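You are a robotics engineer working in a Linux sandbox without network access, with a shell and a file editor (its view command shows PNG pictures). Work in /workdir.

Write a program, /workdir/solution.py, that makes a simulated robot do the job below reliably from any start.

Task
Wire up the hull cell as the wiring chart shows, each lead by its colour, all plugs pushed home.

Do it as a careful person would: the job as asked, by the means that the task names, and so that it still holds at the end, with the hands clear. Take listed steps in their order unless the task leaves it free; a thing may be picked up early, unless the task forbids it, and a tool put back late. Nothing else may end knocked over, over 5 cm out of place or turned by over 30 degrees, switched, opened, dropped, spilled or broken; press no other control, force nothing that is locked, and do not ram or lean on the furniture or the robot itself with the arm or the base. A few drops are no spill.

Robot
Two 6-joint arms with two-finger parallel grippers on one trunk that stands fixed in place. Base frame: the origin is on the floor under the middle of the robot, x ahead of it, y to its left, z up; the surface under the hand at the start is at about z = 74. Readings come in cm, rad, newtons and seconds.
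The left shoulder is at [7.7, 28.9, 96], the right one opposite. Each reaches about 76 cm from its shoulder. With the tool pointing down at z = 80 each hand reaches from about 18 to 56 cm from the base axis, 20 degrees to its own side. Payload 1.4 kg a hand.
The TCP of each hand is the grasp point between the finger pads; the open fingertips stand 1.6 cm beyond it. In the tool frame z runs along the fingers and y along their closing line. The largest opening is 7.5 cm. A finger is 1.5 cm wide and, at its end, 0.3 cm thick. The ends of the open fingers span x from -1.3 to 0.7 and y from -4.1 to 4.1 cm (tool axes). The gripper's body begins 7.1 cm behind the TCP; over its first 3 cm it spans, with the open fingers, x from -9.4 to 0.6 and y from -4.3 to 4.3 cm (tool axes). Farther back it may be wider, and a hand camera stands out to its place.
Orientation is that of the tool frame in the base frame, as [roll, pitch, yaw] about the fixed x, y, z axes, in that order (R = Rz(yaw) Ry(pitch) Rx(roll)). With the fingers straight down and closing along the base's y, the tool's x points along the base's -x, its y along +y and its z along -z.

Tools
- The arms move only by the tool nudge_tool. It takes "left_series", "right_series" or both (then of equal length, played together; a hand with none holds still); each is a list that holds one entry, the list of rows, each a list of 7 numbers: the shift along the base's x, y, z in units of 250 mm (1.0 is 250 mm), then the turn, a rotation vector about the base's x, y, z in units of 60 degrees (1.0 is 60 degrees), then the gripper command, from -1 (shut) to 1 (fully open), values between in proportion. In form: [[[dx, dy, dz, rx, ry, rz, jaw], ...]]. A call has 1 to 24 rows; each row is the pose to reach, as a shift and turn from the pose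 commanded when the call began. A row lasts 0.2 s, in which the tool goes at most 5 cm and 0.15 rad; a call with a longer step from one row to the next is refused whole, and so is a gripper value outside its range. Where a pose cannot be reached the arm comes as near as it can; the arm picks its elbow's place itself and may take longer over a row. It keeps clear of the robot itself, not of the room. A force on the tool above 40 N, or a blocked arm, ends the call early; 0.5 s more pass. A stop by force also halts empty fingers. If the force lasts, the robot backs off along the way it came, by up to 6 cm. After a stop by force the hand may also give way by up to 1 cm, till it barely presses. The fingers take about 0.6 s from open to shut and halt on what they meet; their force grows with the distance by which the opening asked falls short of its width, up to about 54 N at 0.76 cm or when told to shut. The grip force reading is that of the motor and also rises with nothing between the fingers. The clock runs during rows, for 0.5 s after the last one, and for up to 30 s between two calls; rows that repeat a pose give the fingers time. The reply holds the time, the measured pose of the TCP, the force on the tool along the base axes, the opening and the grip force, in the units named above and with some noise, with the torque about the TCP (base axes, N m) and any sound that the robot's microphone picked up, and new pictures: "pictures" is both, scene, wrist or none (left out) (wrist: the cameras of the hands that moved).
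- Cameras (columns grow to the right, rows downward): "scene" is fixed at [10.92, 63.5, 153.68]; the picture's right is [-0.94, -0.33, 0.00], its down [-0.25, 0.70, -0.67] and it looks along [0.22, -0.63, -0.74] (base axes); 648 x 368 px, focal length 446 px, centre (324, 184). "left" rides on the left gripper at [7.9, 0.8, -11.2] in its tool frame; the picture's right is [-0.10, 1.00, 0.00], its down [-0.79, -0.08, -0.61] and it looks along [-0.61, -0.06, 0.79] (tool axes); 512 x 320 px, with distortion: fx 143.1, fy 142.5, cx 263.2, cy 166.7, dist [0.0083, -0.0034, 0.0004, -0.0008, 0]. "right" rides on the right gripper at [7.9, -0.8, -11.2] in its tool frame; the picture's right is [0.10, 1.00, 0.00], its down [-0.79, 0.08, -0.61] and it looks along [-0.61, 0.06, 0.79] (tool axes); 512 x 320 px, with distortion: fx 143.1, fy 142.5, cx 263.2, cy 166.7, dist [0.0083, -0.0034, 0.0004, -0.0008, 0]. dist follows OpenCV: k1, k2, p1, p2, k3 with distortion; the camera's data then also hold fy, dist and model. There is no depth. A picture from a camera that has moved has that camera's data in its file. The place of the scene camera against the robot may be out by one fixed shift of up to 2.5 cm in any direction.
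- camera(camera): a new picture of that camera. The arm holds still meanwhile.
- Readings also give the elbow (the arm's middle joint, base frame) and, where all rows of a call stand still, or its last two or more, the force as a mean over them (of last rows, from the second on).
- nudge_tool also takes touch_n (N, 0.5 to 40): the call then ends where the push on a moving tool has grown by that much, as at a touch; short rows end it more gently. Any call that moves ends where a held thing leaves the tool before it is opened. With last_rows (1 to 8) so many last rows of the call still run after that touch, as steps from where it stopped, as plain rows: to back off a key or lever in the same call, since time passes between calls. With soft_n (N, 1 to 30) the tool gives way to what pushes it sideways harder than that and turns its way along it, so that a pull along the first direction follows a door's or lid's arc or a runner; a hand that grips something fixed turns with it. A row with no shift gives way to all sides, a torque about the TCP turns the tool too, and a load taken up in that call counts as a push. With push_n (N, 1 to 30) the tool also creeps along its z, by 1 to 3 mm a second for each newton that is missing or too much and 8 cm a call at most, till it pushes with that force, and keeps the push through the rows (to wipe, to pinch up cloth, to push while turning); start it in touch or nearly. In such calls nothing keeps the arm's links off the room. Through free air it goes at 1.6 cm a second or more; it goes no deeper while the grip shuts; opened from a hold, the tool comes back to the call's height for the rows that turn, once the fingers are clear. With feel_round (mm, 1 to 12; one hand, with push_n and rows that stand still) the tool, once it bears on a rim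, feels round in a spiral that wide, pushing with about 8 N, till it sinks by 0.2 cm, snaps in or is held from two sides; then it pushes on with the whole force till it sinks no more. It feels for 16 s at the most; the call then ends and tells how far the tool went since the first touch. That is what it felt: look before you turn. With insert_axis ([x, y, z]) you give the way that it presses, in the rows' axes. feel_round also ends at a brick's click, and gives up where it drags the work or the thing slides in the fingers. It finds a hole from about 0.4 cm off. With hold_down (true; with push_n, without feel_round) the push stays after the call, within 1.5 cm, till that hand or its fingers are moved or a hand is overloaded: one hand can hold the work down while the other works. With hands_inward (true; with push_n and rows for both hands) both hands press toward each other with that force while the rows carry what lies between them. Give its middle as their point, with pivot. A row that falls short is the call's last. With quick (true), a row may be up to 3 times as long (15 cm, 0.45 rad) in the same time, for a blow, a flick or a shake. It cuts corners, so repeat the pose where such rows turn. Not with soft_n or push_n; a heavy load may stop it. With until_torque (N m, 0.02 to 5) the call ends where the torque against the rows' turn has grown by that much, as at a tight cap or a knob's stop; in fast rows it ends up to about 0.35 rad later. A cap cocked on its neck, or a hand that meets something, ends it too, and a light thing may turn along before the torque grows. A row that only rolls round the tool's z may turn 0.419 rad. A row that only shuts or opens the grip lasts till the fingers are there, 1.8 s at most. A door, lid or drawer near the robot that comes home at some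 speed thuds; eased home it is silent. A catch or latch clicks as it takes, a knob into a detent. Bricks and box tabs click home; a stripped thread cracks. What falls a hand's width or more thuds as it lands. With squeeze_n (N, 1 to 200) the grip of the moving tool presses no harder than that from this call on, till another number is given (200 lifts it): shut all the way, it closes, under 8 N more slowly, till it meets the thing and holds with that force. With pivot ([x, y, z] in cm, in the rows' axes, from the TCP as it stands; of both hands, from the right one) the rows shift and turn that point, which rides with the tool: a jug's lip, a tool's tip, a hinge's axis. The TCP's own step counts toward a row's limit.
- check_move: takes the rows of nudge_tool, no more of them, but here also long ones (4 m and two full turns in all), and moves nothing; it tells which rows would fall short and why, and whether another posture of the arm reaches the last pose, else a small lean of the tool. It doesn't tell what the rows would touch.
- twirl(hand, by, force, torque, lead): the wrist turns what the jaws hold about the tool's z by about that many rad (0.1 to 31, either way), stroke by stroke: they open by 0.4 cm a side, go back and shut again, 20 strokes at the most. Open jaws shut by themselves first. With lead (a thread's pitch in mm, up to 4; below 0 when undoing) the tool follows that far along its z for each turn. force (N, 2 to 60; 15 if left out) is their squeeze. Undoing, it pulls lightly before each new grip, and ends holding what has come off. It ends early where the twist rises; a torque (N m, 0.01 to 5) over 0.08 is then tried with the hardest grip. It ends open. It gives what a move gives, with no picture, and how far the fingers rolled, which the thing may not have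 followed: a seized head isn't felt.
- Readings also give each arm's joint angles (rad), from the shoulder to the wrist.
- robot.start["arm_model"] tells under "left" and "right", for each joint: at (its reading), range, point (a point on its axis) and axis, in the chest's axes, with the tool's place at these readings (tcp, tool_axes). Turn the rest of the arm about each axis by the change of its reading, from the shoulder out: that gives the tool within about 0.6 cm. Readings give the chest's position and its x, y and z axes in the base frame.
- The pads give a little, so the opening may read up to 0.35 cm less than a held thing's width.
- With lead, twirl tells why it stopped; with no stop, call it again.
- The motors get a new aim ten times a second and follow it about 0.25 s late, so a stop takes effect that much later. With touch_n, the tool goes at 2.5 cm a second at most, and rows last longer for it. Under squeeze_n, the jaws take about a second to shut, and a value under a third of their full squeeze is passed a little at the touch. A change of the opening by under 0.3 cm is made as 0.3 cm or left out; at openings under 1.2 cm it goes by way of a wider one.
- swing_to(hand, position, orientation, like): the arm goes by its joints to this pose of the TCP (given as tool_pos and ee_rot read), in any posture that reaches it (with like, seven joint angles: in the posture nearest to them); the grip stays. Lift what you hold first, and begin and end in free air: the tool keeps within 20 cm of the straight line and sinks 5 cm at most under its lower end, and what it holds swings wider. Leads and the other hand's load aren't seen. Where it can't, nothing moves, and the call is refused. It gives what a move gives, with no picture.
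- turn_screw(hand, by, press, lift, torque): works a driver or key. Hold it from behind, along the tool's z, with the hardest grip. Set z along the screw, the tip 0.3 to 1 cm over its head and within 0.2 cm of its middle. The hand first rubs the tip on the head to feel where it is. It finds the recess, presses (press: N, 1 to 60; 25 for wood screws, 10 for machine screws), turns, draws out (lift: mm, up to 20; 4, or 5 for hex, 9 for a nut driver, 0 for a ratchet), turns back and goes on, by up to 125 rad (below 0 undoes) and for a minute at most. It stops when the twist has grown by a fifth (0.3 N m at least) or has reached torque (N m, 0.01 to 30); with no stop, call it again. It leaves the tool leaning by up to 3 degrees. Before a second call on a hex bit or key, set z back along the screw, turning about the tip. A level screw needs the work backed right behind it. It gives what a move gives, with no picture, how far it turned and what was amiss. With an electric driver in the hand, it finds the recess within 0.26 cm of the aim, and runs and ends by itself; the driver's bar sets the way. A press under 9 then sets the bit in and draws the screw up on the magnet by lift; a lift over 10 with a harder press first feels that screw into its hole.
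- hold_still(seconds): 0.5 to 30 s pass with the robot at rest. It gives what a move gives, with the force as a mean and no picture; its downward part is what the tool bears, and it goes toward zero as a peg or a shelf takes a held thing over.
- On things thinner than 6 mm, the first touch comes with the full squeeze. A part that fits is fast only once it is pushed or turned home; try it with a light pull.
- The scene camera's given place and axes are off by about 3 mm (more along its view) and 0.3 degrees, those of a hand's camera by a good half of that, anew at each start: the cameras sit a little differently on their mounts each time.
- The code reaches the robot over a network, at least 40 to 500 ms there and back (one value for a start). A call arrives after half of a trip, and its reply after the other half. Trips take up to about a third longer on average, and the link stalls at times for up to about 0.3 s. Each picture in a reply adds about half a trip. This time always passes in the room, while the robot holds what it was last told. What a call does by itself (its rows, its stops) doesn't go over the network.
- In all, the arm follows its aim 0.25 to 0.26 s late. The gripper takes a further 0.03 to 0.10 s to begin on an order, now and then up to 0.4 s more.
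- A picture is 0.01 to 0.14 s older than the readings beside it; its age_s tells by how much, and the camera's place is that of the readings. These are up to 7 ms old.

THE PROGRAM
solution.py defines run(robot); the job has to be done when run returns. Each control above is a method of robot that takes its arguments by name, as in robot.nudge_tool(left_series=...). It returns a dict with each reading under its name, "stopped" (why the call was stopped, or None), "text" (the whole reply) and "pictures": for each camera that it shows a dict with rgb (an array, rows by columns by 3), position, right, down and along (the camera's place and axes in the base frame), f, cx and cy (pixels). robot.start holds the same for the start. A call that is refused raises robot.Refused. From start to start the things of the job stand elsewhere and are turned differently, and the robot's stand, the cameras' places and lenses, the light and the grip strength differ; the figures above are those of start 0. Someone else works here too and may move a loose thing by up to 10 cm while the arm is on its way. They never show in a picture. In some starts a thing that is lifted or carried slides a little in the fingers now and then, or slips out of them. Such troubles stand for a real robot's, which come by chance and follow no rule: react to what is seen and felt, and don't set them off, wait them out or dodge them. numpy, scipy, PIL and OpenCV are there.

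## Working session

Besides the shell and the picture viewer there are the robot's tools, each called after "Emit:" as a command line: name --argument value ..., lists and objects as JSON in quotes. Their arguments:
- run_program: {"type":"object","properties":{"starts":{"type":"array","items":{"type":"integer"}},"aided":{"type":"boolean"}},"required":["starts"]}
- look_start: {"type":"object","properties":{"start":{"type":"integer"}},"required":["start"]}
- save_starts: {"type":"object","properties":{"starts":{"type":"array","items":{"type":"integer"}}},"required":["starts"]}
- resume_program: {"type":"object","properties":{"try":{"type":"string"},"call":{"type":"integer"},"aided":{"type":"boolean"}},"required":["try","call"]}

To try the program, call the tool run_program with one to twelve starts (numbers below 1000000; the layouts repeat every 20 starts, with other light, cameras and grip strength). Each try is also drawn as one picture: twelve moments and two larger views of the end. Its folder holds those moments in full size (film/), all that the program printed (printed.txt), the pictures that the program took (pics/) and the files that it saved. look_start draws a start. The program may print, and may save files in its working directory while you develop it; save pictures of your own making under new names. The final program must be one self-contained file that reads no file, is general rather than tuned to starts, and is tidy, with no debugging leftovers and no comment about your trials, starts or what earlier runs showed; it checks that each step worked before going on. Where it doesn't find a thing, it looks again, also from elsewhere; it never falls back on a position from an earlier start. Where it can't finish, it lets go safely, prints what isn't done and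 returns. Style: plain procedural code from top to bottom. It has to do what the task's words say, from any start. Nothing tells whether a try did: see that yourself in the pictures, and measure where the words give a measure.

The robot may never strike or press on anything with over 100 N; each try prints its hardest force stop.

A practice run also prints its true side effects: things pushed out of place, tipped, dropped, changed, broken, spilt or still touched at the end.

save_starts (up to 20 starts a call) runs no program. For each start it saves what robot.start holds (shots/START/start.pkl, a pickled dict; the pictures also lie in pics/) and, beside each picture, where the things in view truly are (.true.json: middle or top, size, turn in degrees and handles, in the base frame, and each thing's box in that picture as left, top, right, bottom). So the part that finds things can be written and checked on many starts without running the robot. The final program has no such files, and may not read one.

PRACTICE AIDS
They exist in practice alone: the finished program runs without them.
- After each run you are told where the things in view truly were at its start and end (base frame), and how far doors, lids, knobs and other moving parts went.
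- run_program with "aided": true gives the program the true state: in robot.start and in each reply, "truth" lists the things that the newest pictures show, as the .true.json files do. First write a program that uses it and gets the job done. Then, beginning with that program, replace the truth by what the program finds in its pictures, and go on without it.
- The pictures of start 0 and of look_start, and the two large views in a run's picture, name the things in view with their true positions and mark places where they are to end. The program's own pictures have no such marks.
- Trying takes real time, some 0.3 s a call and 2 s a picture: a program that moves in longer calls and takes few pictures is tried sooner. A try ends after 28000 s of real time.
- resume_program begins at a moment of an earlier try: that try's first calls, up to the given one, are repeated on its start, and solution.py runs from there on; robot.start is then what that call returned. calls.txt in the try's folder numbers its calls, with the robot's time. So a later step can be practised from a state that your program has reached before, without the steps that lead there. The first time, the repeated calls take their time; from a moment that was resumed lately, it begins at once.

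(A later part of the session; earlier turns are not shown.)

View /workdir/tmp/a.png

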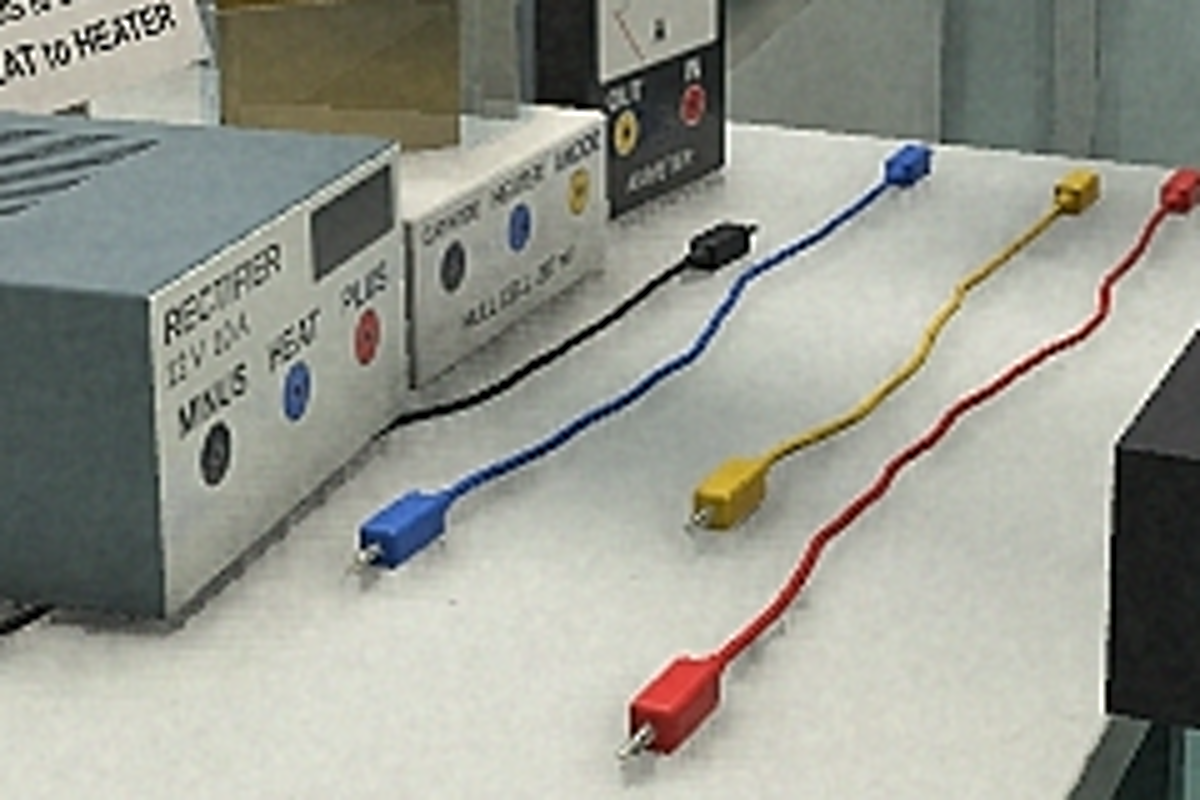

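View /workdir/tmp/c.png

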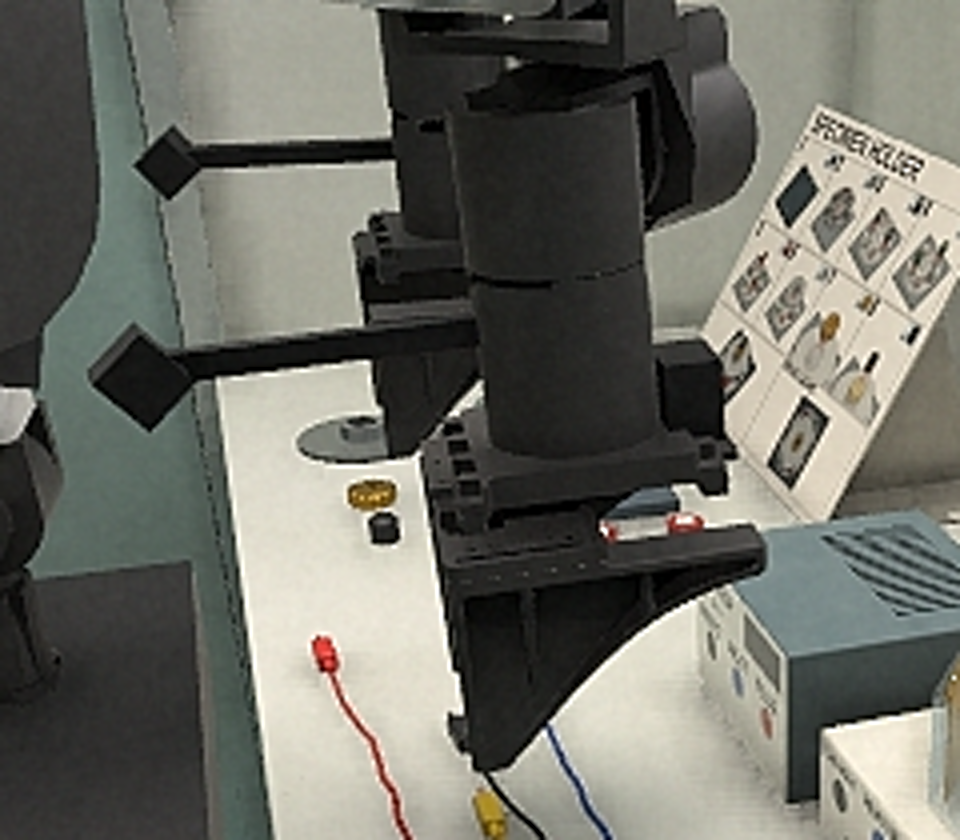

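```bash
cd /workdir; mkdir -p dev; cat > dev/kin.py <<'EOF'
import numpy as np, pickle, json
from scipy.spatial.transform import Rotation as Rot
def rv(v): return Rot.from_rotvec(v).as_matrix()
def hand_rot(yaw,tilt,roll=0.0):
    return rv([0,0,yaw])@rv([roll,0,0])@rv([0,-tilt,0])@np.diag([-1.,1,-1])
IDX=[0,1,3,4,5,6]
def fk(m,q,ch=np.array([0,0,96.])):
    R=np.eye(3);t=np.zeros(3);pts=[];axs=[]
    for k,i in enumerate(IDX):
        p=R@np.array(m['point'][i])+t;a=R@np.array(m['axis'][i]);a/=np.linalg.norm(a)
        pts.append(p+ch);axs.append(a)
        Q=rv(a*(q[k]-m['at'][i]));R=Q@R;t=Q@(t-p)+p
    return R@np.array(m['tcp'])+t+ch,R@np.array(m['tool_axes']).T,np.array(pts),np.array(axs)
def ik(m,p,R,q=None,it=60):
    lo,hi=np.array(m['range'])[IDX].T
    if q is None:q=np.array(m['at'])[IDX]
    q=q.copy()
    for _ in range(it):
        pp,RR,pts,axs=fk(m,q)
        e=np.r_[(p-pp)/20,Rot.from_matrix(R@RR.T).as_rotvec()]
        if np.abs(e).max()<1e-4:break
        J=np.vstack([np.cross(axs,pp-pts).T/20,axs.T])
        dq=np.linalg.solve(J.T@J+1e-3*np.eye(6),J.T@e)
        q=np.clip(q+dq*min(1,.3/np.abs(dq).max()),lo,hi)
    return q,np.linalg.norm(e[:3])*20,np.linalg.norm(e[3:])
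def things(i):
    T={}
    for c in ('scene','left','right'):
        for t in json.load(open(f'/workdir/shots/{i}/pics/000_{c}.true.json'))['things']:
            T[(t['name'],tuple(t['centre']))]=t
    return [t for k,t in sorted(T.items())]
EOF
cat > dev/reach.py <<'EOF'
from kin import *
np.set_printoptions(precision=2,suppress=True,linewidth=200)
M=pickle.load(open('/workdir/shots/0/start.pkl','rb'))['arm_model']
m=M['left'];lo,hi=np.array(m['range'])[IDX].T
for tilt in (45,):
  for yaw in (100,90,75,0,-20,20,-90):
    print('tilt',tilt,'yaw',yaw,' (margin deg, limiting joint)')
    for x in (18,24,30,36,42,48,54):
        s=''
        for y in (50,40,30,20,10,0,-10,-20):
            q,ep,er=ik(m,np.array([x,y,75.7]),hand_rot(np.radians(yaw),np.radians(tilt)))
            mg=np.minimum(q-lo,hi-q)
            s+=f'  {np.degrees(mg.min()):4.0f}j{mg.argmin()+1}' if ep<.1 and er<.01 else f'  ---j{mg.argmin()+1} '
        print(x,s)
EOF
cd dev; python3 reach.py
```

```text
tilt 45 yaw 100  (margin deg, limiting joint)
18      9j3     9j3  ---j6   ---j6   ---j6   ---j6   ---j4   ---j6 
24     23j3    20j6  ---j6   ---j6   ---j6   ---j4   ---j6   ---j6 
30     37j3    19j6  ---j6   ---j6   ---j6   ---j4   ---j6   ---j4 
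36     42j6    18j6  ---j6   ---j6   ---j6   ---j4   ---j4   ---j6 
42     38j6    17j6  ---j6   ---j6   ---j4   ---j4   ---j6   ---j6 
48     35j6    17j6  ---j6   ---j6   ---j4   ---j6   ---j6   ---j4 
54     32j6    16j6     1j6  ---j4   ---j6   ---j6   ---j4   ---j4 
tilt 45 yaw 90  (margin deg, limiting joint)
18      4j3     2j3  ---j6   ---j6   ---j6   ---j6   ---j4   ---j6 
24     17j3    16j3  ---j6   ---j6   ---j6   ---j4   ---j4   ---j6 
30     31j3    31j3     1j6  ---j6   ---j6   ---j4   ---j6   ---j4 
36     46j3    32j6     6j6  ---j6   ---j6   ---j4   ---j4   ---j6 
42     46j5    31j6     9j6  ---j6   ---j6   ---j4   ---j6   ---j6 
48     45j5    31j6    12j6  ---j6   ---j4   ---j6   ---j6   ---j4 
54     45j5    30j6    14j6  ---j4   ---j6   ---j6   ---j4   ---j3 
tilt 45 yaw 75  (margin deg, limiting joint)
18   ---j3   ---j3   ---j6   ---j6   ---j6   ---j6   ---j4   ---j6 
24     10j3     7j3    10j6  ---j6   ---j6   ---j6   ---j4   ---j4 
30     23j3    21j3    20j6  ---j6   ---j6   ---j6   ---j6   ---j4 
36     37j3    36j3    26j6     3j6  ---j6   ---j4   ---j4   ---j6 
42     52j5    46j5    30j6     9j6  ---j6   ---j4   ---j6   ---j6 
48     51j5    46j5    32j6    14j6     0j6  ---j6   ---j6   ---j4 
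54     50j5    45j5    35j6    18j6  ---j6   ---j6   ---j4   ---j3 
tilt 45 yaw 0  (margin deg, limiting joint)
18     20j3  ---j3   ---j2   ---j3     20j3    37j6    35j6    33j6
24     20j3  ---j3   ---j3   ---j3     20j3    45j3    44j5    43j6
30     25j3     7j3  ---j3      7j3    25j3    49j3    47j5    45j5
36     34j3    19j3    13j3    19j3    34j3    53j5    49j5    43j3
42     45j3    32j3    27j3    32j3    45j3    56j5    52j5    12j3
48     58j3    46j3    42j3    46j3    58j3    60j5    55j5  ---j3 
54     69j5    62j3    58j3    62j3    69j5    61j2    42j3  ---j3 
tilt 45 yaw -20  (margin deg, limiting joint)
18     13j6     8j3  ---j2   ---j3      8j3    32j3    49j5    48j5
24     33j6     9j3  ---j3   ---j3     11j3    34j3    53j5    51j5
30     37j3    15j3     2j3     4j3    18j3    39j3    57j5    54j5
36     44j3    26j3    15j3    17j3    28j3    47j3    61j5    56j2
42     50j5    38j3    29j3    30j3    40j3    57j3    65j5    49j2
48     53j5    52j3    44j3    45j3    54j3    70j3    60j2    26j3
54     55j5    62j5    61j3    62j3    70j3    64j2    51j2  ---j3 
tilt 45 yaw 20  (margin deg, limiting joint)
18      8j3  ---j3   ---j2      8j3    13j6    10j6     7j6  ---j4 
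24     11j3  ---j3   ---j3      9j3    33j6    23j6    18j6  ---j4 
30     18j3     4j3     2j3    15j3    37j3    36j6    28j6  ---j3 
36     28j3    17j3    15j3    25j3    44j3    45j5    38j6  ---j4 
42     40j3    30j3    29j3    38j3    50j5    46j5    44j5  ---j3 
48     54j3    45j3    44j3    52j3    53j5    48j5    36j3  ---j3 
54     70j3    62j3    61j3    62j5    55j5    50j5  ---j3   ---j3 
tilt 45 yaw -90  (margin deg, limiting joint)
18   ---j6   ---j6   ---j6      2j3     4j3    21j3    43j3    69j3
24   ---j6   ---j6   ---j6     16j3    17j3    30j3    50j3    69j2
30   ---j6   ---j6      1j6    31j3    31j3    42j3    60j3    65j2
36   ---j6   ---j6      6j6    32j6    46j3    53j5    59j5    58j2
42   ---j6   ---j6      9j6    31j6    46j5    51j5    56j5    49j2
48   ---j4   ---j6     12j6    31j6    45j5    49j5    53j5  ---j3 
54   ---j3   ---j4     14j6    30j6    45j5    48j5    12j3  ---j3 
```

```bash
cd /workdir; cat > dev/base.py <<'EOF'
import pickle
import numpy as np, cv2
from scipy.spatial.transform import Rotation as Rot
np.set_printoptions(precision=2,suppress=True,linewidth=200)
def rv(v): return Rot.from_rotvec(v).as_matrix()
def hand_rot(yaw,tilt,roll=0.0):
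    return rv([0,0,np.radians(yaw)])@rv([np.radians(roll),0,0])@rv([0,-np.radians(tilt),0])@np.diag([-1.,1,-1])
S={'log':[]}
def keep(r,tag=''):
    S['r']=r; S['log'].append((tag,dict(r))); return r
def pose(h):
    r=S['r']; return np.array(r[h+'_tool_pos']),Rot.from_euler('xyz',r[h+'_ee_rot']).as_matrix()
def rows_call(h,rows,tag='',**kw):
    rr=[[*(np.array(d)/25),*(np.array(w)/np.radians(60)),j] for d,w,j in rows]
    rr=[[float(x) for x in r] for r in rr]
    S['jaw'][h]=rows[-1][2]
    return keep(S['robot'].nudge_tool(**{h+'_series':[rr]},**kw),tag)
def shift(h,d,w=(0,0,0),jaw=None,step=3.5,hold=0,**kw):
    d=np.array(d,float);w=np.array(w,float)
    jaw=S['jaw'][h] if jaw is None else jaw
    n=max(1,int(np.ceil(max(np.linalg.norm(d)/step,np.linalg.norm(w)/0.13))))
    while n>24-hold:
        k=20; rows_call(h,[(d*i/n,w*i/n,jaw) for i in range(1,k+1)]); d=d*(n-k)/n; w=w*(n-k)/n; n-=k
    return rows_call(h,[(d*i/n,w*i/n,jaw) for i in range(1,n+1)]+[(d,w,jaw)]*hold,**kw)
def goto(h,p,R,**kw):
    p0,R0=pose(h)
    return shift(h,np.array(p)-p0,Rot.from_matrix(R@R0.T).as_rotvec(),**kw)
def cam(c,tag=''):
    r=S['robot'].camera(camera=c); S['log'].append((tag,dict(r))); return r
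def show(h,msg=''):
    r=S['r']; print(msg,'t',r['time'],h,r[h+'_tool_pos'],r[h+'_ee_rot'],'F',r[h+'_ft_force'],'M',r[h+'_moment'],'gap',r[h+'_finger_gap'],r[h+'_grip_force'],r['stopped'])
def run(robot):
    S['robot']=robot; keep(robot.start,'start'); S['jaw']={h:robot.start[h+'_finger_gap']/3.75-1 for h in ('left','right')}
    S['jaw']={h:min(1,v) for h,v in S['jaw'].items()}
    try: main(robot)
    finally: pickle.dump(S['log'],open('log.pkl','wb'))
EOF
cat > dev/e1.py <<'EOF'
def main(robot):
    T={t['name']:t for t in robot.start['truth']}
    goto('right',[25,-40,100],hand_rot(0,0)); show('right')
    r=cam('scene'); print(r['text'], list(r.keys()))
    goto('left',[36,10,92],hand_rot(0,45),pictures='both'); show('left')
    print(S['r']['text'])
    for name,dep in (('rectifier',8),('hull cell',6),('ammeter',5.5)):
        t=T[name]; yaw=t['yaw']+90; n=np.array([np.cos(np.radians(yaw)),np.sin(np.radians(yaw)),0])
        c=np.array(t['centre']);c[2]=79.5
        for dist in (10,4.5):
            p=c-n*(dep+dist)
            goto('left',p,hand_rot(yaw,45)); show('left',f'{name} {p}')
            goto('left',p,hand_rot(yaw,45),pictures='both',tag=name); show('left')
        shift('left',-n*6)
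    # small steps
    goto('left',[38,10,80],hand_rot(0,45))
    for ax in range(3):
        for sg in (1,-1):
            for k in range(6):
                p0=pose('left')[0]
                shift('left',np.eye(3)[ax]*sg*0.2); print(ax,sg,pose('left')[0]-p0,S['r']['left_ft_force'])
EOF
cat dev/base.py dev/e1.py > solution.py
```

```text
(no output)
```

Emit:
run_program --starts '[0]' --aided true

```text
start 0: the program ran to its end; ended at 50 s after 55 calls; force stops 0; side effects: none; picture: runs/003_start0/film.png
truly, at the start (base frame, cm): red lead middle [19.5, -0.8, 74.3]; red plug middle [18.5, 26.9, 74.7], turned 66.0 degrees; red plug middle [20.2, -28.5, 74.7], turned 100.0 degrees; yellow lead middle [23.6, 3.4, 74.3]; yellow plug middle [23.0, 23.1, 74.7], turned 125.0 degrees; yellow plug middle [24.3, -16.3, 74.7], turned 102.0 degrees; black lead middle [43.1, 14.0, 74.3]; black plug middle [46.4, 37.5, 74.7], turned 7.0 degrees; black plug middle [39.7, -9.4, 74.7], turned 56.0 degrees; blue lead middle [35.3, 2.8, 74.3]; blue plug middle [34.0, 26.4, 74.7], turned 97.0 degrees; blue plug middle [36.8, -20.9, 74.7], turned 95.0 degrees; ammeter middle [49.6, -18.4, 80.4], turned -106.0 degrees; rectifier middle [54.1, 21.0, 79.1], turned -87.0 degrees; hull cell middle [53.6, 1.4, 81.1], turned -91.0 degrees; green specimen middle [33.5, 46.0, 75.2], turned 58.0 degrees
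truly, at the end (base frame, cm): red lead middle [19.5, -0.8, 74.3]; red plug middle [18.5, 26.9, 74.7], turned 66.0 degrees; red plug middle [20.2, -28.5, 74.7], turned 100.0 degrees; yellow lead middle [23.6, 3.4, 74.3]; yellow plug middle [23.0, 23.1, 74.7], turned 125.0 degrees; yellow plug middle [24.3, -16.3, 74.7], turned 102.0 degrees; black lead middle [43.1, 14.0, 74.3]; black plug middle [46.4, 37.5, 74.7], turned 7.0 degrees; black plug middle [39.7, -9.4, 74.7], turned 56.0 degrees; blue lead middle [35.3, 2.8, 74.3]; blue plug middle [34.0, 26.4, 74.7], turned 97.0 degrees; blue plug middle [36.8, -20.9, 74.7], turned 95.0 degrees; hull cell middle [53.6, 1.4, 81.1], turned -91.0 degrees; rectifier middle [54.1, 21.0, 79.1], turned -87.0 degrees; ammeter middle [49.6, -18.4, 80.4], turned -106.0 degrees; wiring chart middle [73.0, 3.4, 91.8], turned -89.0 degrees
.79, 1.68, 80.2] [-3.121, 0.805, 3.138] F [-2.3, 5.7, 2.0] M [-0.08, 0.0, -0.13] gap 7.5 0.1 None
 t 12.2 left [37.6, 1.84, 79.43] [3.136, 0.785, 3.124] F [-4.1, 6.3, 1.8] M [-0.07, -0.09, 0.04] gap 7.5 0.0 None
hull cell [43.1   1.58 79.5 ] t 13.2 left [43.08, 1.31, 79.6] [-3.136, 0.798, 3.135] F [-5.2, 5.4, 1.8] M [-0.05, -0.09, 0.13] gap 7.5 0.0 None
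 t 14.2 left [43.12, 1.38, 79.51] [-3.135, 0.789, 3.129] F [-6.5, 3.7, 1.9] M [-0.1, -0.12, 0.12] gap 7.5 0.0 None
ammeter [ 34.7  -14.13  79.5 ] t 16.8 left [34.73, -14.19, 80.4] [-3.121, 0.803, 2.892] F [-3.7, 10.4, 2.3] M [-0.11, 0.0, -0.08] gap 7.5 0.1 None
 t 17.6 left [34.59, -14.29, 79.65] [-3.141, 0.787, 2.857] F [0.8, -1.3, 0.5] M [0.1, 0.05, 0.0] gap 7.5 0.0 None
ammeter [ 39.99 -15.64  79.5 ] t 18.7 left [39.82, -15.81, 79.56] [-3.14, 0.792, 2.861] F [-6.1, 10.2, 1.8] M [-0.07, -0.14, 0.05] gap 7.5 0.1 None
 t 19.4 left [39.98, -15.67, 79.49] [3.141, 0.791, 2.86] F [-3.1, 4.7, 1.0] M [-0.02, -0.06, 0.04] gap 7.5 0.0 None
0 1 [0.05 0.14 0.02] [1.3, -3.5, -1.6]
0 1 [ 0.05  0.11 -0.03] [-1.3, -3.3, -0.6]
0 1 [ 0.12  0.12 -0.01] [0.0, -0.9, -0.5]
0 1 [0.06 0.09 0.02] [-0.6, -0.1, -1.0]
0 1 [0.2  0.06 0.05] [-3.9, 0.8, 0.3]
0 1 [ 0.42 -0.16  0.29] [-3.3, 3.1, -1.4]
0 -1 [ 0.07 -0.09  0.06] [-1.0, 0.6, 0.7]
0 -1 [-0.07 -0.1   0.01] [1.6, -1.4, -0.9]
0 -1 [-0.1   0.02 -0.07] [3.4, -1.4, -0.2]
0 -1 [-0.18  0.07 -0.12] [2.7, -1.1, -0.8]
0 -1 [-0.38  0.05 -0.21] [3.1, -1.6, -1.3]
0 -1 [-0.21  0.01 -0.02] [4.1, -3.1, -3.6]
1 1 [-0.11  0.14 -0.02] [2.4, -2.2, -1.2]
1 1 [-0.09  0.17 -0.02] [3.7, -2.3, -2.3]
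1 1 [-0.02  0.17 -0.04] [1.9, -3.0, -2.1]
1 1 [ 0.05  0.17 -0.03] [3.1, -2.7, -1.6]
1 1 [-0.03  0.23  0.11] [3.5, -5.6, -3.5]
1 1 [-0.01  0.21  0.  ] [1.6, -3.8, -2.4]
1 -1 [-0.01 -0.02 -0.01] [1.4, -2.7, -1.7]
1 -1 [-0.04 -0.04  0.02] [0.0, -0.3, -1.8]
1 -1 [-0.06 -0.13 -0.01] [-0.5, 2.5, -1.1]
1 -1 [ 0.03 -0.31  0.12] [-2.5, 4.2, -0.1]
1 -1 [ 0.19 -0.24  0.17] [-1.5, 3.1, -0.9]
1 -1 [ 0.05 -0.37  0.17] [-3.0, 4.1, 0.3]
2 1 [-0.05  0.04 -0.01] [0.9, 2.2, -0.5]
2 1 [-0.11  0.07 -0.06] [-1.1, 2.0, -2.0]
2 1 [-0.09  0.08 -0.05] [1.4, 1.3, -1.9]
2 1 [ 0.   -0.01  0.17] [0.3, 1.4, -5.0]
2 1 [-0.05 -0.03  0.25] [1.0, 1.4, -3.7]
2 1 [0.02 0.03 0.1 ] [0.4, 0.8, -2.6]
2 -1 [-0.02 -0.04  0.  ] [1.0, 0.4, -1.5]
2 -1 [ 0.    0.01 -0.01] [-0.4, 2.1, 0.0]
2 -1 [ 0.07 -0.06  0.03] [-3.2, 3.0, 1.8]
2 -1 [ 0.09 -0.08 -0.08] [-1.8, 0.7, 1.2]
2 -1 [ 0.07 -0.06 -0.08] [0.2, 1.8, 2.3]
2 -1 [ 0.01 -0.01 -0.29] [0.1, 1.8, 1.4]
```

```bash
cd /workdir; ls -R runs/003_start0 | head -60; head -50 runs/003_start0/printed.txt | cut -c1-250; head -12 runs/003_start0/calls.txt | cut -c1-200
```

```text
runs/003_start0:
calls.txt
film
film.png
log.pkl
pics
printed.txt
solution.py

runs/003_start0/film:
00_0s.png
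01_2s.png
02_7s.png
03_9s.png
04_12s.png
05_14s.png
06_19s.png
07_25s.png
08_30s.png
09_35s.png
10_46s.png
11_50s.png

runs/003_start0/pics:
000_left.json
000_left.png
000_right.json
000_right.png
000_scene.json
000_scene.png
002_scene.json
002_scene.png
003_left.json
003_left.png
003_scene.json
003_scene.png
005_left.json
005_left.png
005_scene.json
005_scene.png
007_left.json
007_left.png
007_scene.json
007_scene.png
010_left.json
010_left.png
010_scene.json
010_scene.png
012_left.json
012_left.png
012_scene.json
012_scene.png
015_left.json
015_left.png
015_scene.json
015_scene.png
017_left.json
017_left.png
017_scene.json
017_scene.png
 t 2.4 right [25.1, -40.06, 99.87] [-3.135, 0.0, 3.136] F [-0.1, 0.6, -0.6] M [-0.05, 0.01, -0.08] gap 7.5 0.0 None
taken ['stopped', 'text', 'taken', 'truth', 'pictures']
 t 4.4 left [36.02, 10.04, 91.79] [-3.136, 0.771, -3.135] F [4.6, -3.6, 0.8] M [0.02, 0.16, -0.03] gap 7.5 0.1 None
time: 4.4
left_tool_pos: [36.02, 10.04, 91.79]
left_ee_rot: [-3.136, 0.771, -3.135]
left_ft_force: [4.6, -3.6, 0.8]
left_moment: [0.02, 0.16, -0.03]
left_finger_gap: 7.5
left_grip_force: 0.1
left_joint angles: [0.745, -0.01, 0.0, 2.211, 0.321, 2.063, 0.59]
left_elbow: [7.31, 28.8, 122.41]
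right_tool_pos: [25.08, -40.07, 99.87]
right_ee_rot: [-3.134, 0.0, 3.135]
right_ft_force: [0.2, 1.2, -1.2]
right_moment: [-0.06, 0.02, 0.0]
right_finger_gap: 7.5
right_grip_force: 0.0
right_joint angles: [-0.401, -0.063, 0.0, 1.813, 1.389, 1.576, -0.394]
right_elbow: [6.28, -30.07, 122.3]
left joints allow a turn about the tool's z of: [2.793, -1.396]
chest position: [-0.01, -0.0, 95.98]
chest axes: [[1.0, 0.0, 0.0], [0.0, 1.0, 0.0], [0.0, 0.0, 1.0]]
rectifier [36.12 20.06 79.5 ] t 6.0 left [36.14, 19.88, 80.09] [3.136, 0.811, -3.091] F [-2.0, -1.7, 4.5] M [0.08, 0.11, 0.11] gap 7.5 0.1 None
 t 6.8 left [35.75, 20.26, 79.15] [3.136, 0.775, -3.094] F [-3.9, 1.2, 2.1] M [-0.01, 0.04, 0.09] gap 7.5 0.1 None
rectifier [41.62 20.35 79.5 ] t 7.9 left [41.88, 20.32, 79.63] [-3.133, 0.796, -3.082] F [-1.0, -2.3, 1.7] M [0.03, 0.02, 0.15] gap 7.5 0.1 None
 t 8.6 left [41.72, 20.3, 79.5] [-3.133, 0.789, -3.084] F [1.1, -1.2, -1.1] M [-0.04, -0.11, 0.02] gap 7.5 0.0 None
hull cell [37.6   1.68 79.5 ] t 11.4 left [37.79, 1.68, 80.2] [-3.121, 0.805, 3.138] F [-2.3, 5.7, 2.0] M [-0.08, 0.0, -0.13] gap 7.5 0.1 None
 t 12.2 left [37.6, 1.84, 79.43] [3.136, 0.785, 3.124] F [-4.1, 6.3, 1.8] M [-0.07, -0.09, 0.04] gap 7.5 0.0 None
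hull cell [43.1   1.58 79.5 ] t 13.2 left [43.08, 1.31, 79.6] [-3.136, 0.798, 3.135] F [-5.2, 5.4, 1.8] M [-0.05, -0.09, 0.13] gap 7.5 0.0 None
 t 14.2 left [43.12, 1.38, 79.51] [-3.135, 0.789, 3.129] F [-6.5, 3.7, 1.9] M [-0.1, -0.12, 0.12] gap 7.5 0.0 None
ammeter [ 34.7  -14.13  79.5 ] t 16.8 left [34.73, -14.19, 80.4] [-3.121, 0.803, 2.892] F [-3.7, 10.4, 2.3] M [-0.11, 0.0, -0.08] gap 7.5 0.1 None
 t 17.6 left [34.59, -14.29, 79.65] [-3.141, 0.787, 2.857] F [0.8, -1.3, 0.5] M [0.1, 0.05, 0.0] gap 7.5 0.0 None
ammeter [ 39.99 -15.64  79.5 ] t 18.7 left [39.82, -15.81, 79.56] [-3.14, 0.792, 2.861] F [-6.1, 10.2, 1.8] M [-0.07, -0.14, 0.05] gap 7.5 0.1 None
 t 19.4 left [39.98, -15.67, 79.49] [3.141, 0.791, 2.86] F [-3.1, 4.7, 1.0] M [-0.02, -0.06, 0.04] gap 7.5 0.0 None
0 1 [0.05 0.14 0.02] [1.3, -3.5, -1.6]
0 1 [ 0.05  0.11 -0.03] [-1.3, -3.3, -0.6]
0 1 [ 0.12  0.12 -0.01] [0.0, -0.9, -0.5]
0 1 [0.06 0.09 0.02] [-0.6, -0.1, -1.0]
0 1 [0.2  0.06 0.05] [-3.9, 0.8, 0.3]
0 1 [ 0.42 -0.16  0.29] [-3.3, 3.1, -1.4]
0 -1 [ 0.07 -0.09  0.06] [-1.0, 0.6, 0.7]
0 -1 [-0.07 -0.1   0.01] [1.6, -1.4, -0.9]
0 -1 [-0.1   0.02 -0.07] [3.4, -1.4, -0.2]
0 -1 [-0.18  0.07 -0.12] [2.7, -1.1, -0.8]
0 -1 [-0.38  0.05 -0.21] [3.1, -1.6, -1.3]
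0 -1 [-0.21  0.01 -0.02] [4.1, -3.1, -3.6]
1 1 [-0.11  0.14 -0.02] [2.4, -2.2, -1.2]
1 1 [-0.09  0.17 -0.02] [3.7, -2.3, -2.3]
1 1 [-0.02  0.17 -0.04] [1.9, -3.0, -2.1]
1 2.4 s nudge_tool
2 2.4 s camera
3 4.4 s nudge_tool
4 6.0 s nudge_tool
5 6.8 s nudge_tool
6 7.9 s nudge_tool
7 8.6 s nudge_tool
8 9.6 s nudge_tool
9 11.4 s nudge_tool
10 12.2 s nudge_tool
11 13.2 s nudge_tool
12 14.2 s nudge_tool
```

View /workdir/runs/003_start0/film.png

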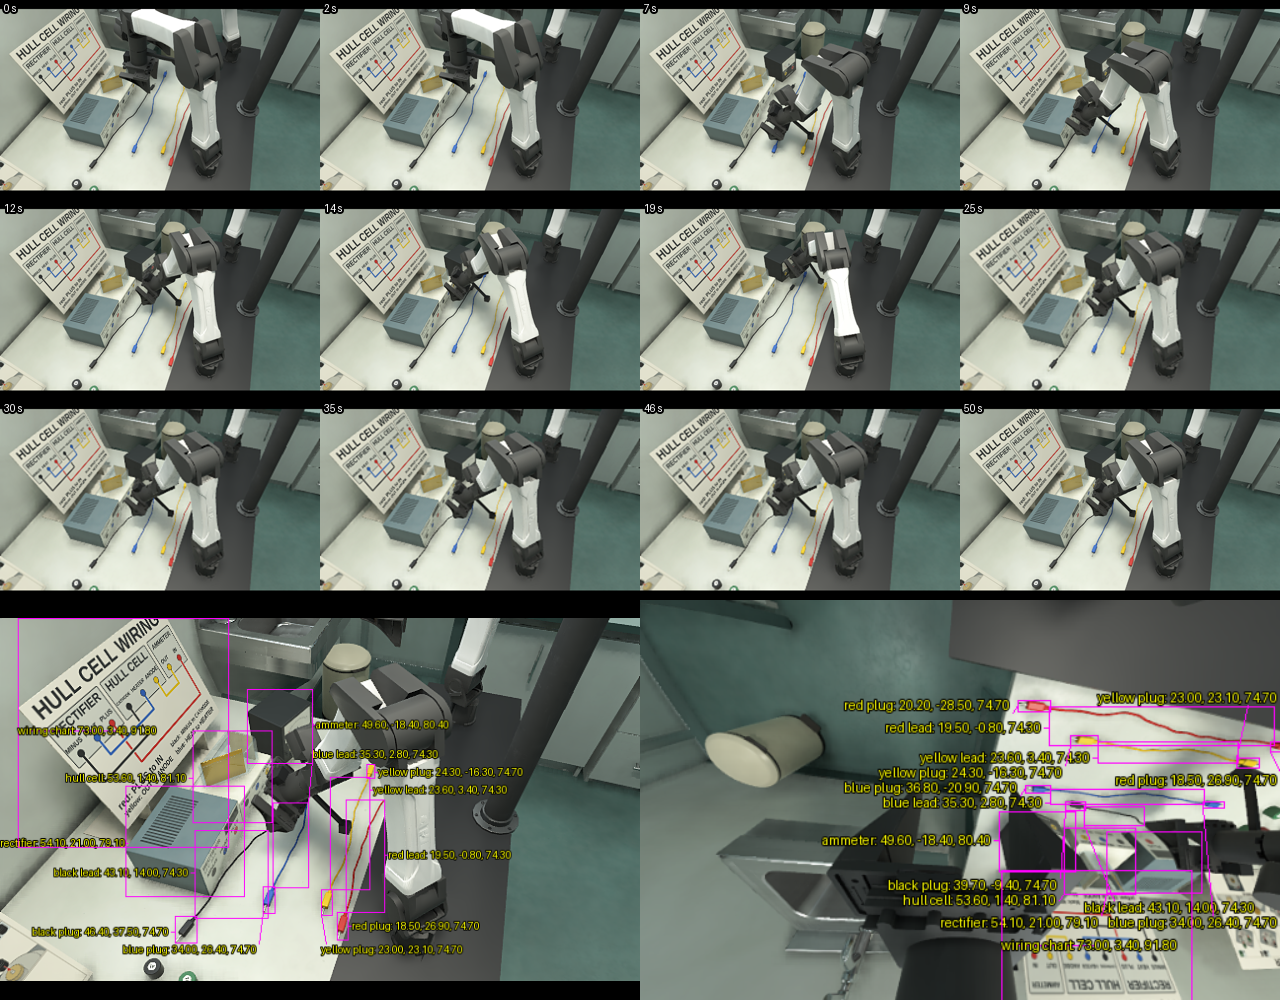

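```bash
cd /workdir; cat > dev/mont.py <<'EOF'
import sys,cv2,numpy as np
# mont.py out scale cols crop(x0,y0,x1,y1|-) flip files...
out,sc,cols,crop,flip=sys.argv[1:6];sc=float(sc);cols=int(cols)
ims=[]
for f in sys.argv[6:]:
    a=cv2.imread(f)
    if crop!='-':
        x0,y0,x1,y1=map(int,crop.split(','));a=a[y0:y1,x0:x1]
    if flip=='1':a=a[::-1,::-1]
    a=cv2.resize(np.ascontiguousarray(a),None,fx=sc,fy=sc,interpolation=cv2.INTER_CUBIC)
    cv2.putText(a,f.split('/')[-1][:-4],(3,14),0,.5,(255,0,255),1)
    ims.append(a)
H=max(a.shape[0] for a in ims);W=max(a.shape[1] for a in ims)
ims=[cv2.copyMakeBorder(a,0,H-a.shape[0],0,W-a.shape[1],0) for a in ims]
while len(ims)%cols:ims.append(ims[0]*0)
cv2.imwrite(out,np.vstack([np.hstack(ims[i:i+cols]) for i in range(0,len(ims),cols)]))
EOF
P=runs/003_start0/pics; python3 dev/mont.py tmp/a.png 2.5 2 130,50,400,210 1 $P/{005,007,010,012,015,017}_left.png; python3 dev/mont.py tmp/b.png 1.25 2 - 1 $P/{003,005}_left.png
```

```text
(no output)
```

View /workdir/tmp/a.png

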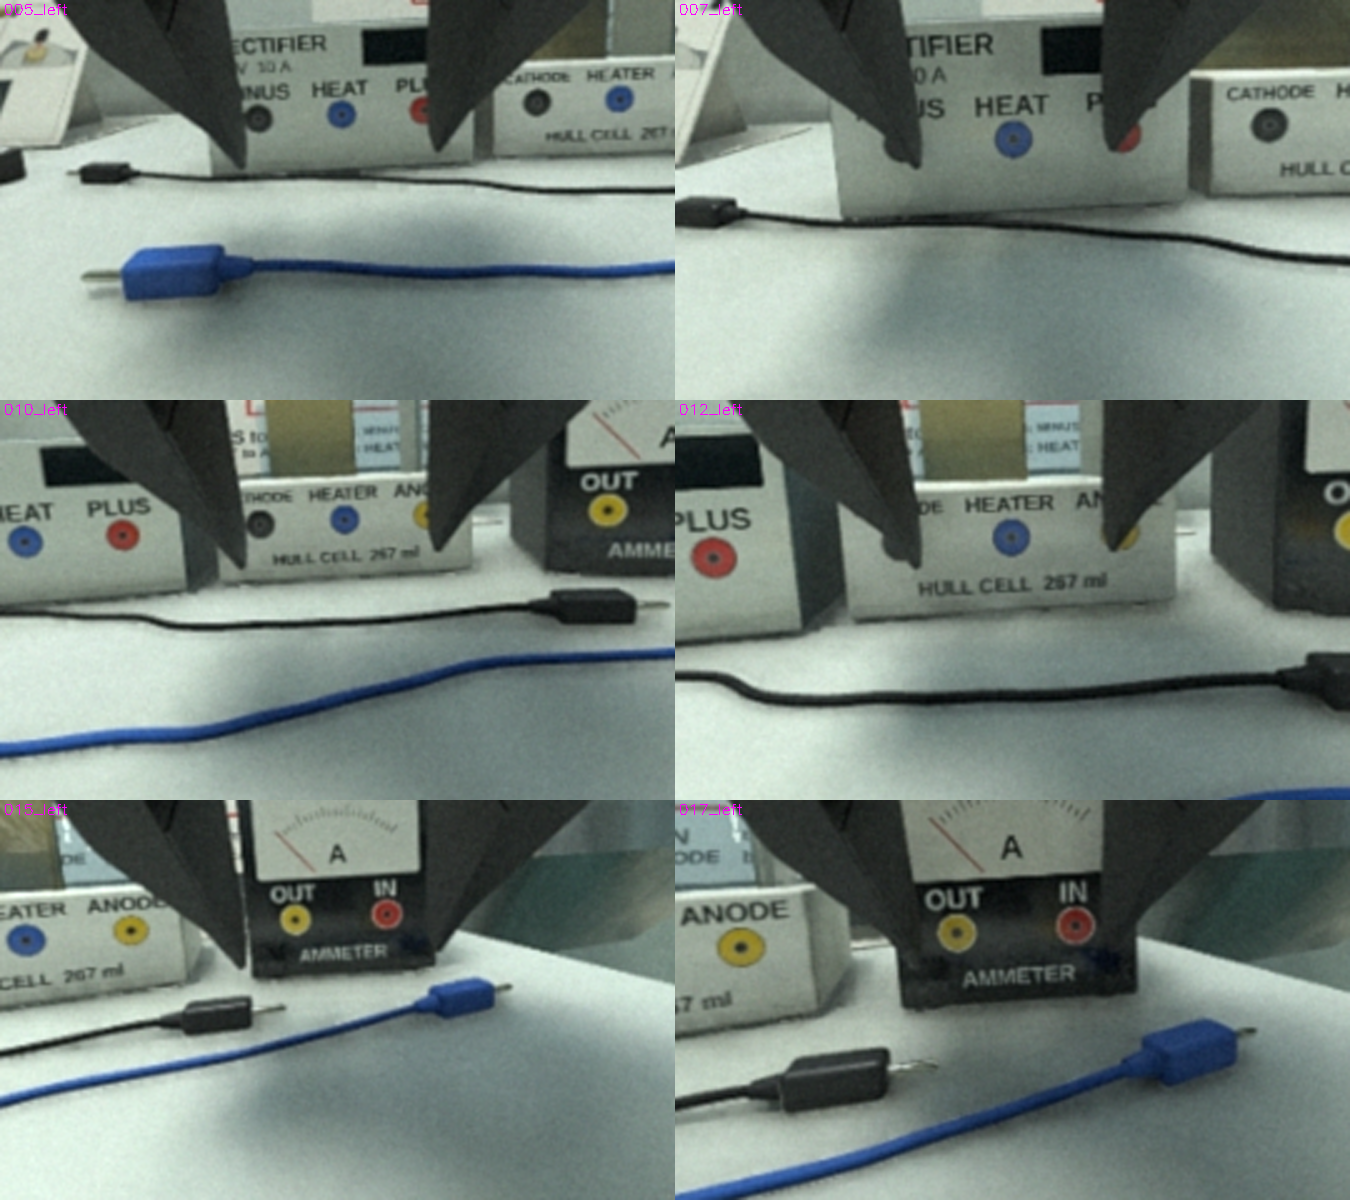

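View /workdir/tmp/b.png

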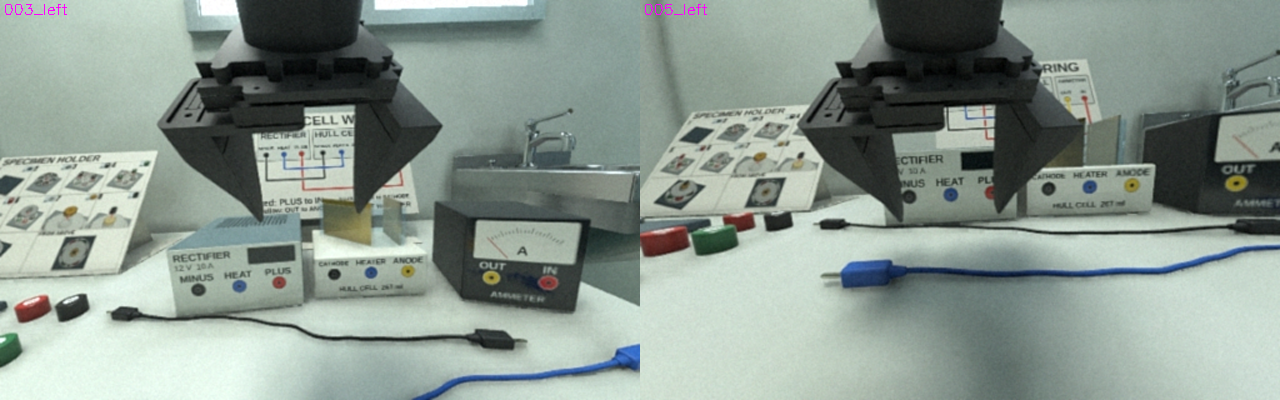

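```bash
cd /workdir; cat > dev/e2.py <<'EOF'
def main(robot):
    T={t['name']:t for t in robot.start['truth']}
    fx=min(T[n]['centre'][0] for n in ('rectifier','hull cell','ammeter') if n in T)-9
    cy=T['hull cell']['centre'][1]
    for h,s in (('left',1),('right',-1)):
        o='right' if h=='left' else 'left'
        goto(o,[22,-45*s,100],hand_rot(-20*s,0))
        P=[(fx-10,cy+15*s,93,0,45),(fx-10,cy,90,0,45),(fx-10,cy-12*s,92,0,45),(fx-6,cy-12*s,84,-10*s,45),(fx-6,cy,84,0,45),(fx-6,cy+14*s,84,0,45),(fx-6,cy+14*s,84,20*s,45),(fx-6,cy+14*s,86,-30*s,45),
           (fx-8,cy+8*s,92,-30*s,30),(fx-12,cy+8*s,96,0,20),(fx-12,cy+8*s,96,30*s,20),(fx-12,cy+8*s,96,-40*s,20),(fx-12,cy-8*s,96,-40*s,35),(fx-14,cy-10*s,88,-60*s,45),(fx-14,cy-14*s,84,-90*s,45),(fx-14,cy+5*s,84,-70*s,45),(fx-12,cy+10*s,97,0,0),(fx-12,cy+30*s,90,-20*s,30),(fx-10,cy+32*s,88,-40*s,45)]
        for x,y,z,yaw,tilt in P:
            goto(h,[x,y,z],hand_rot(yaw,tilt),hold=2,pictures='wrist',tag=h); show(h)
        goto(h,[28,35*s,98],hand_rot(0,0))
EOF
cat dev/base.py dev/e2.py > solution.py
```

```text
(no output)
```

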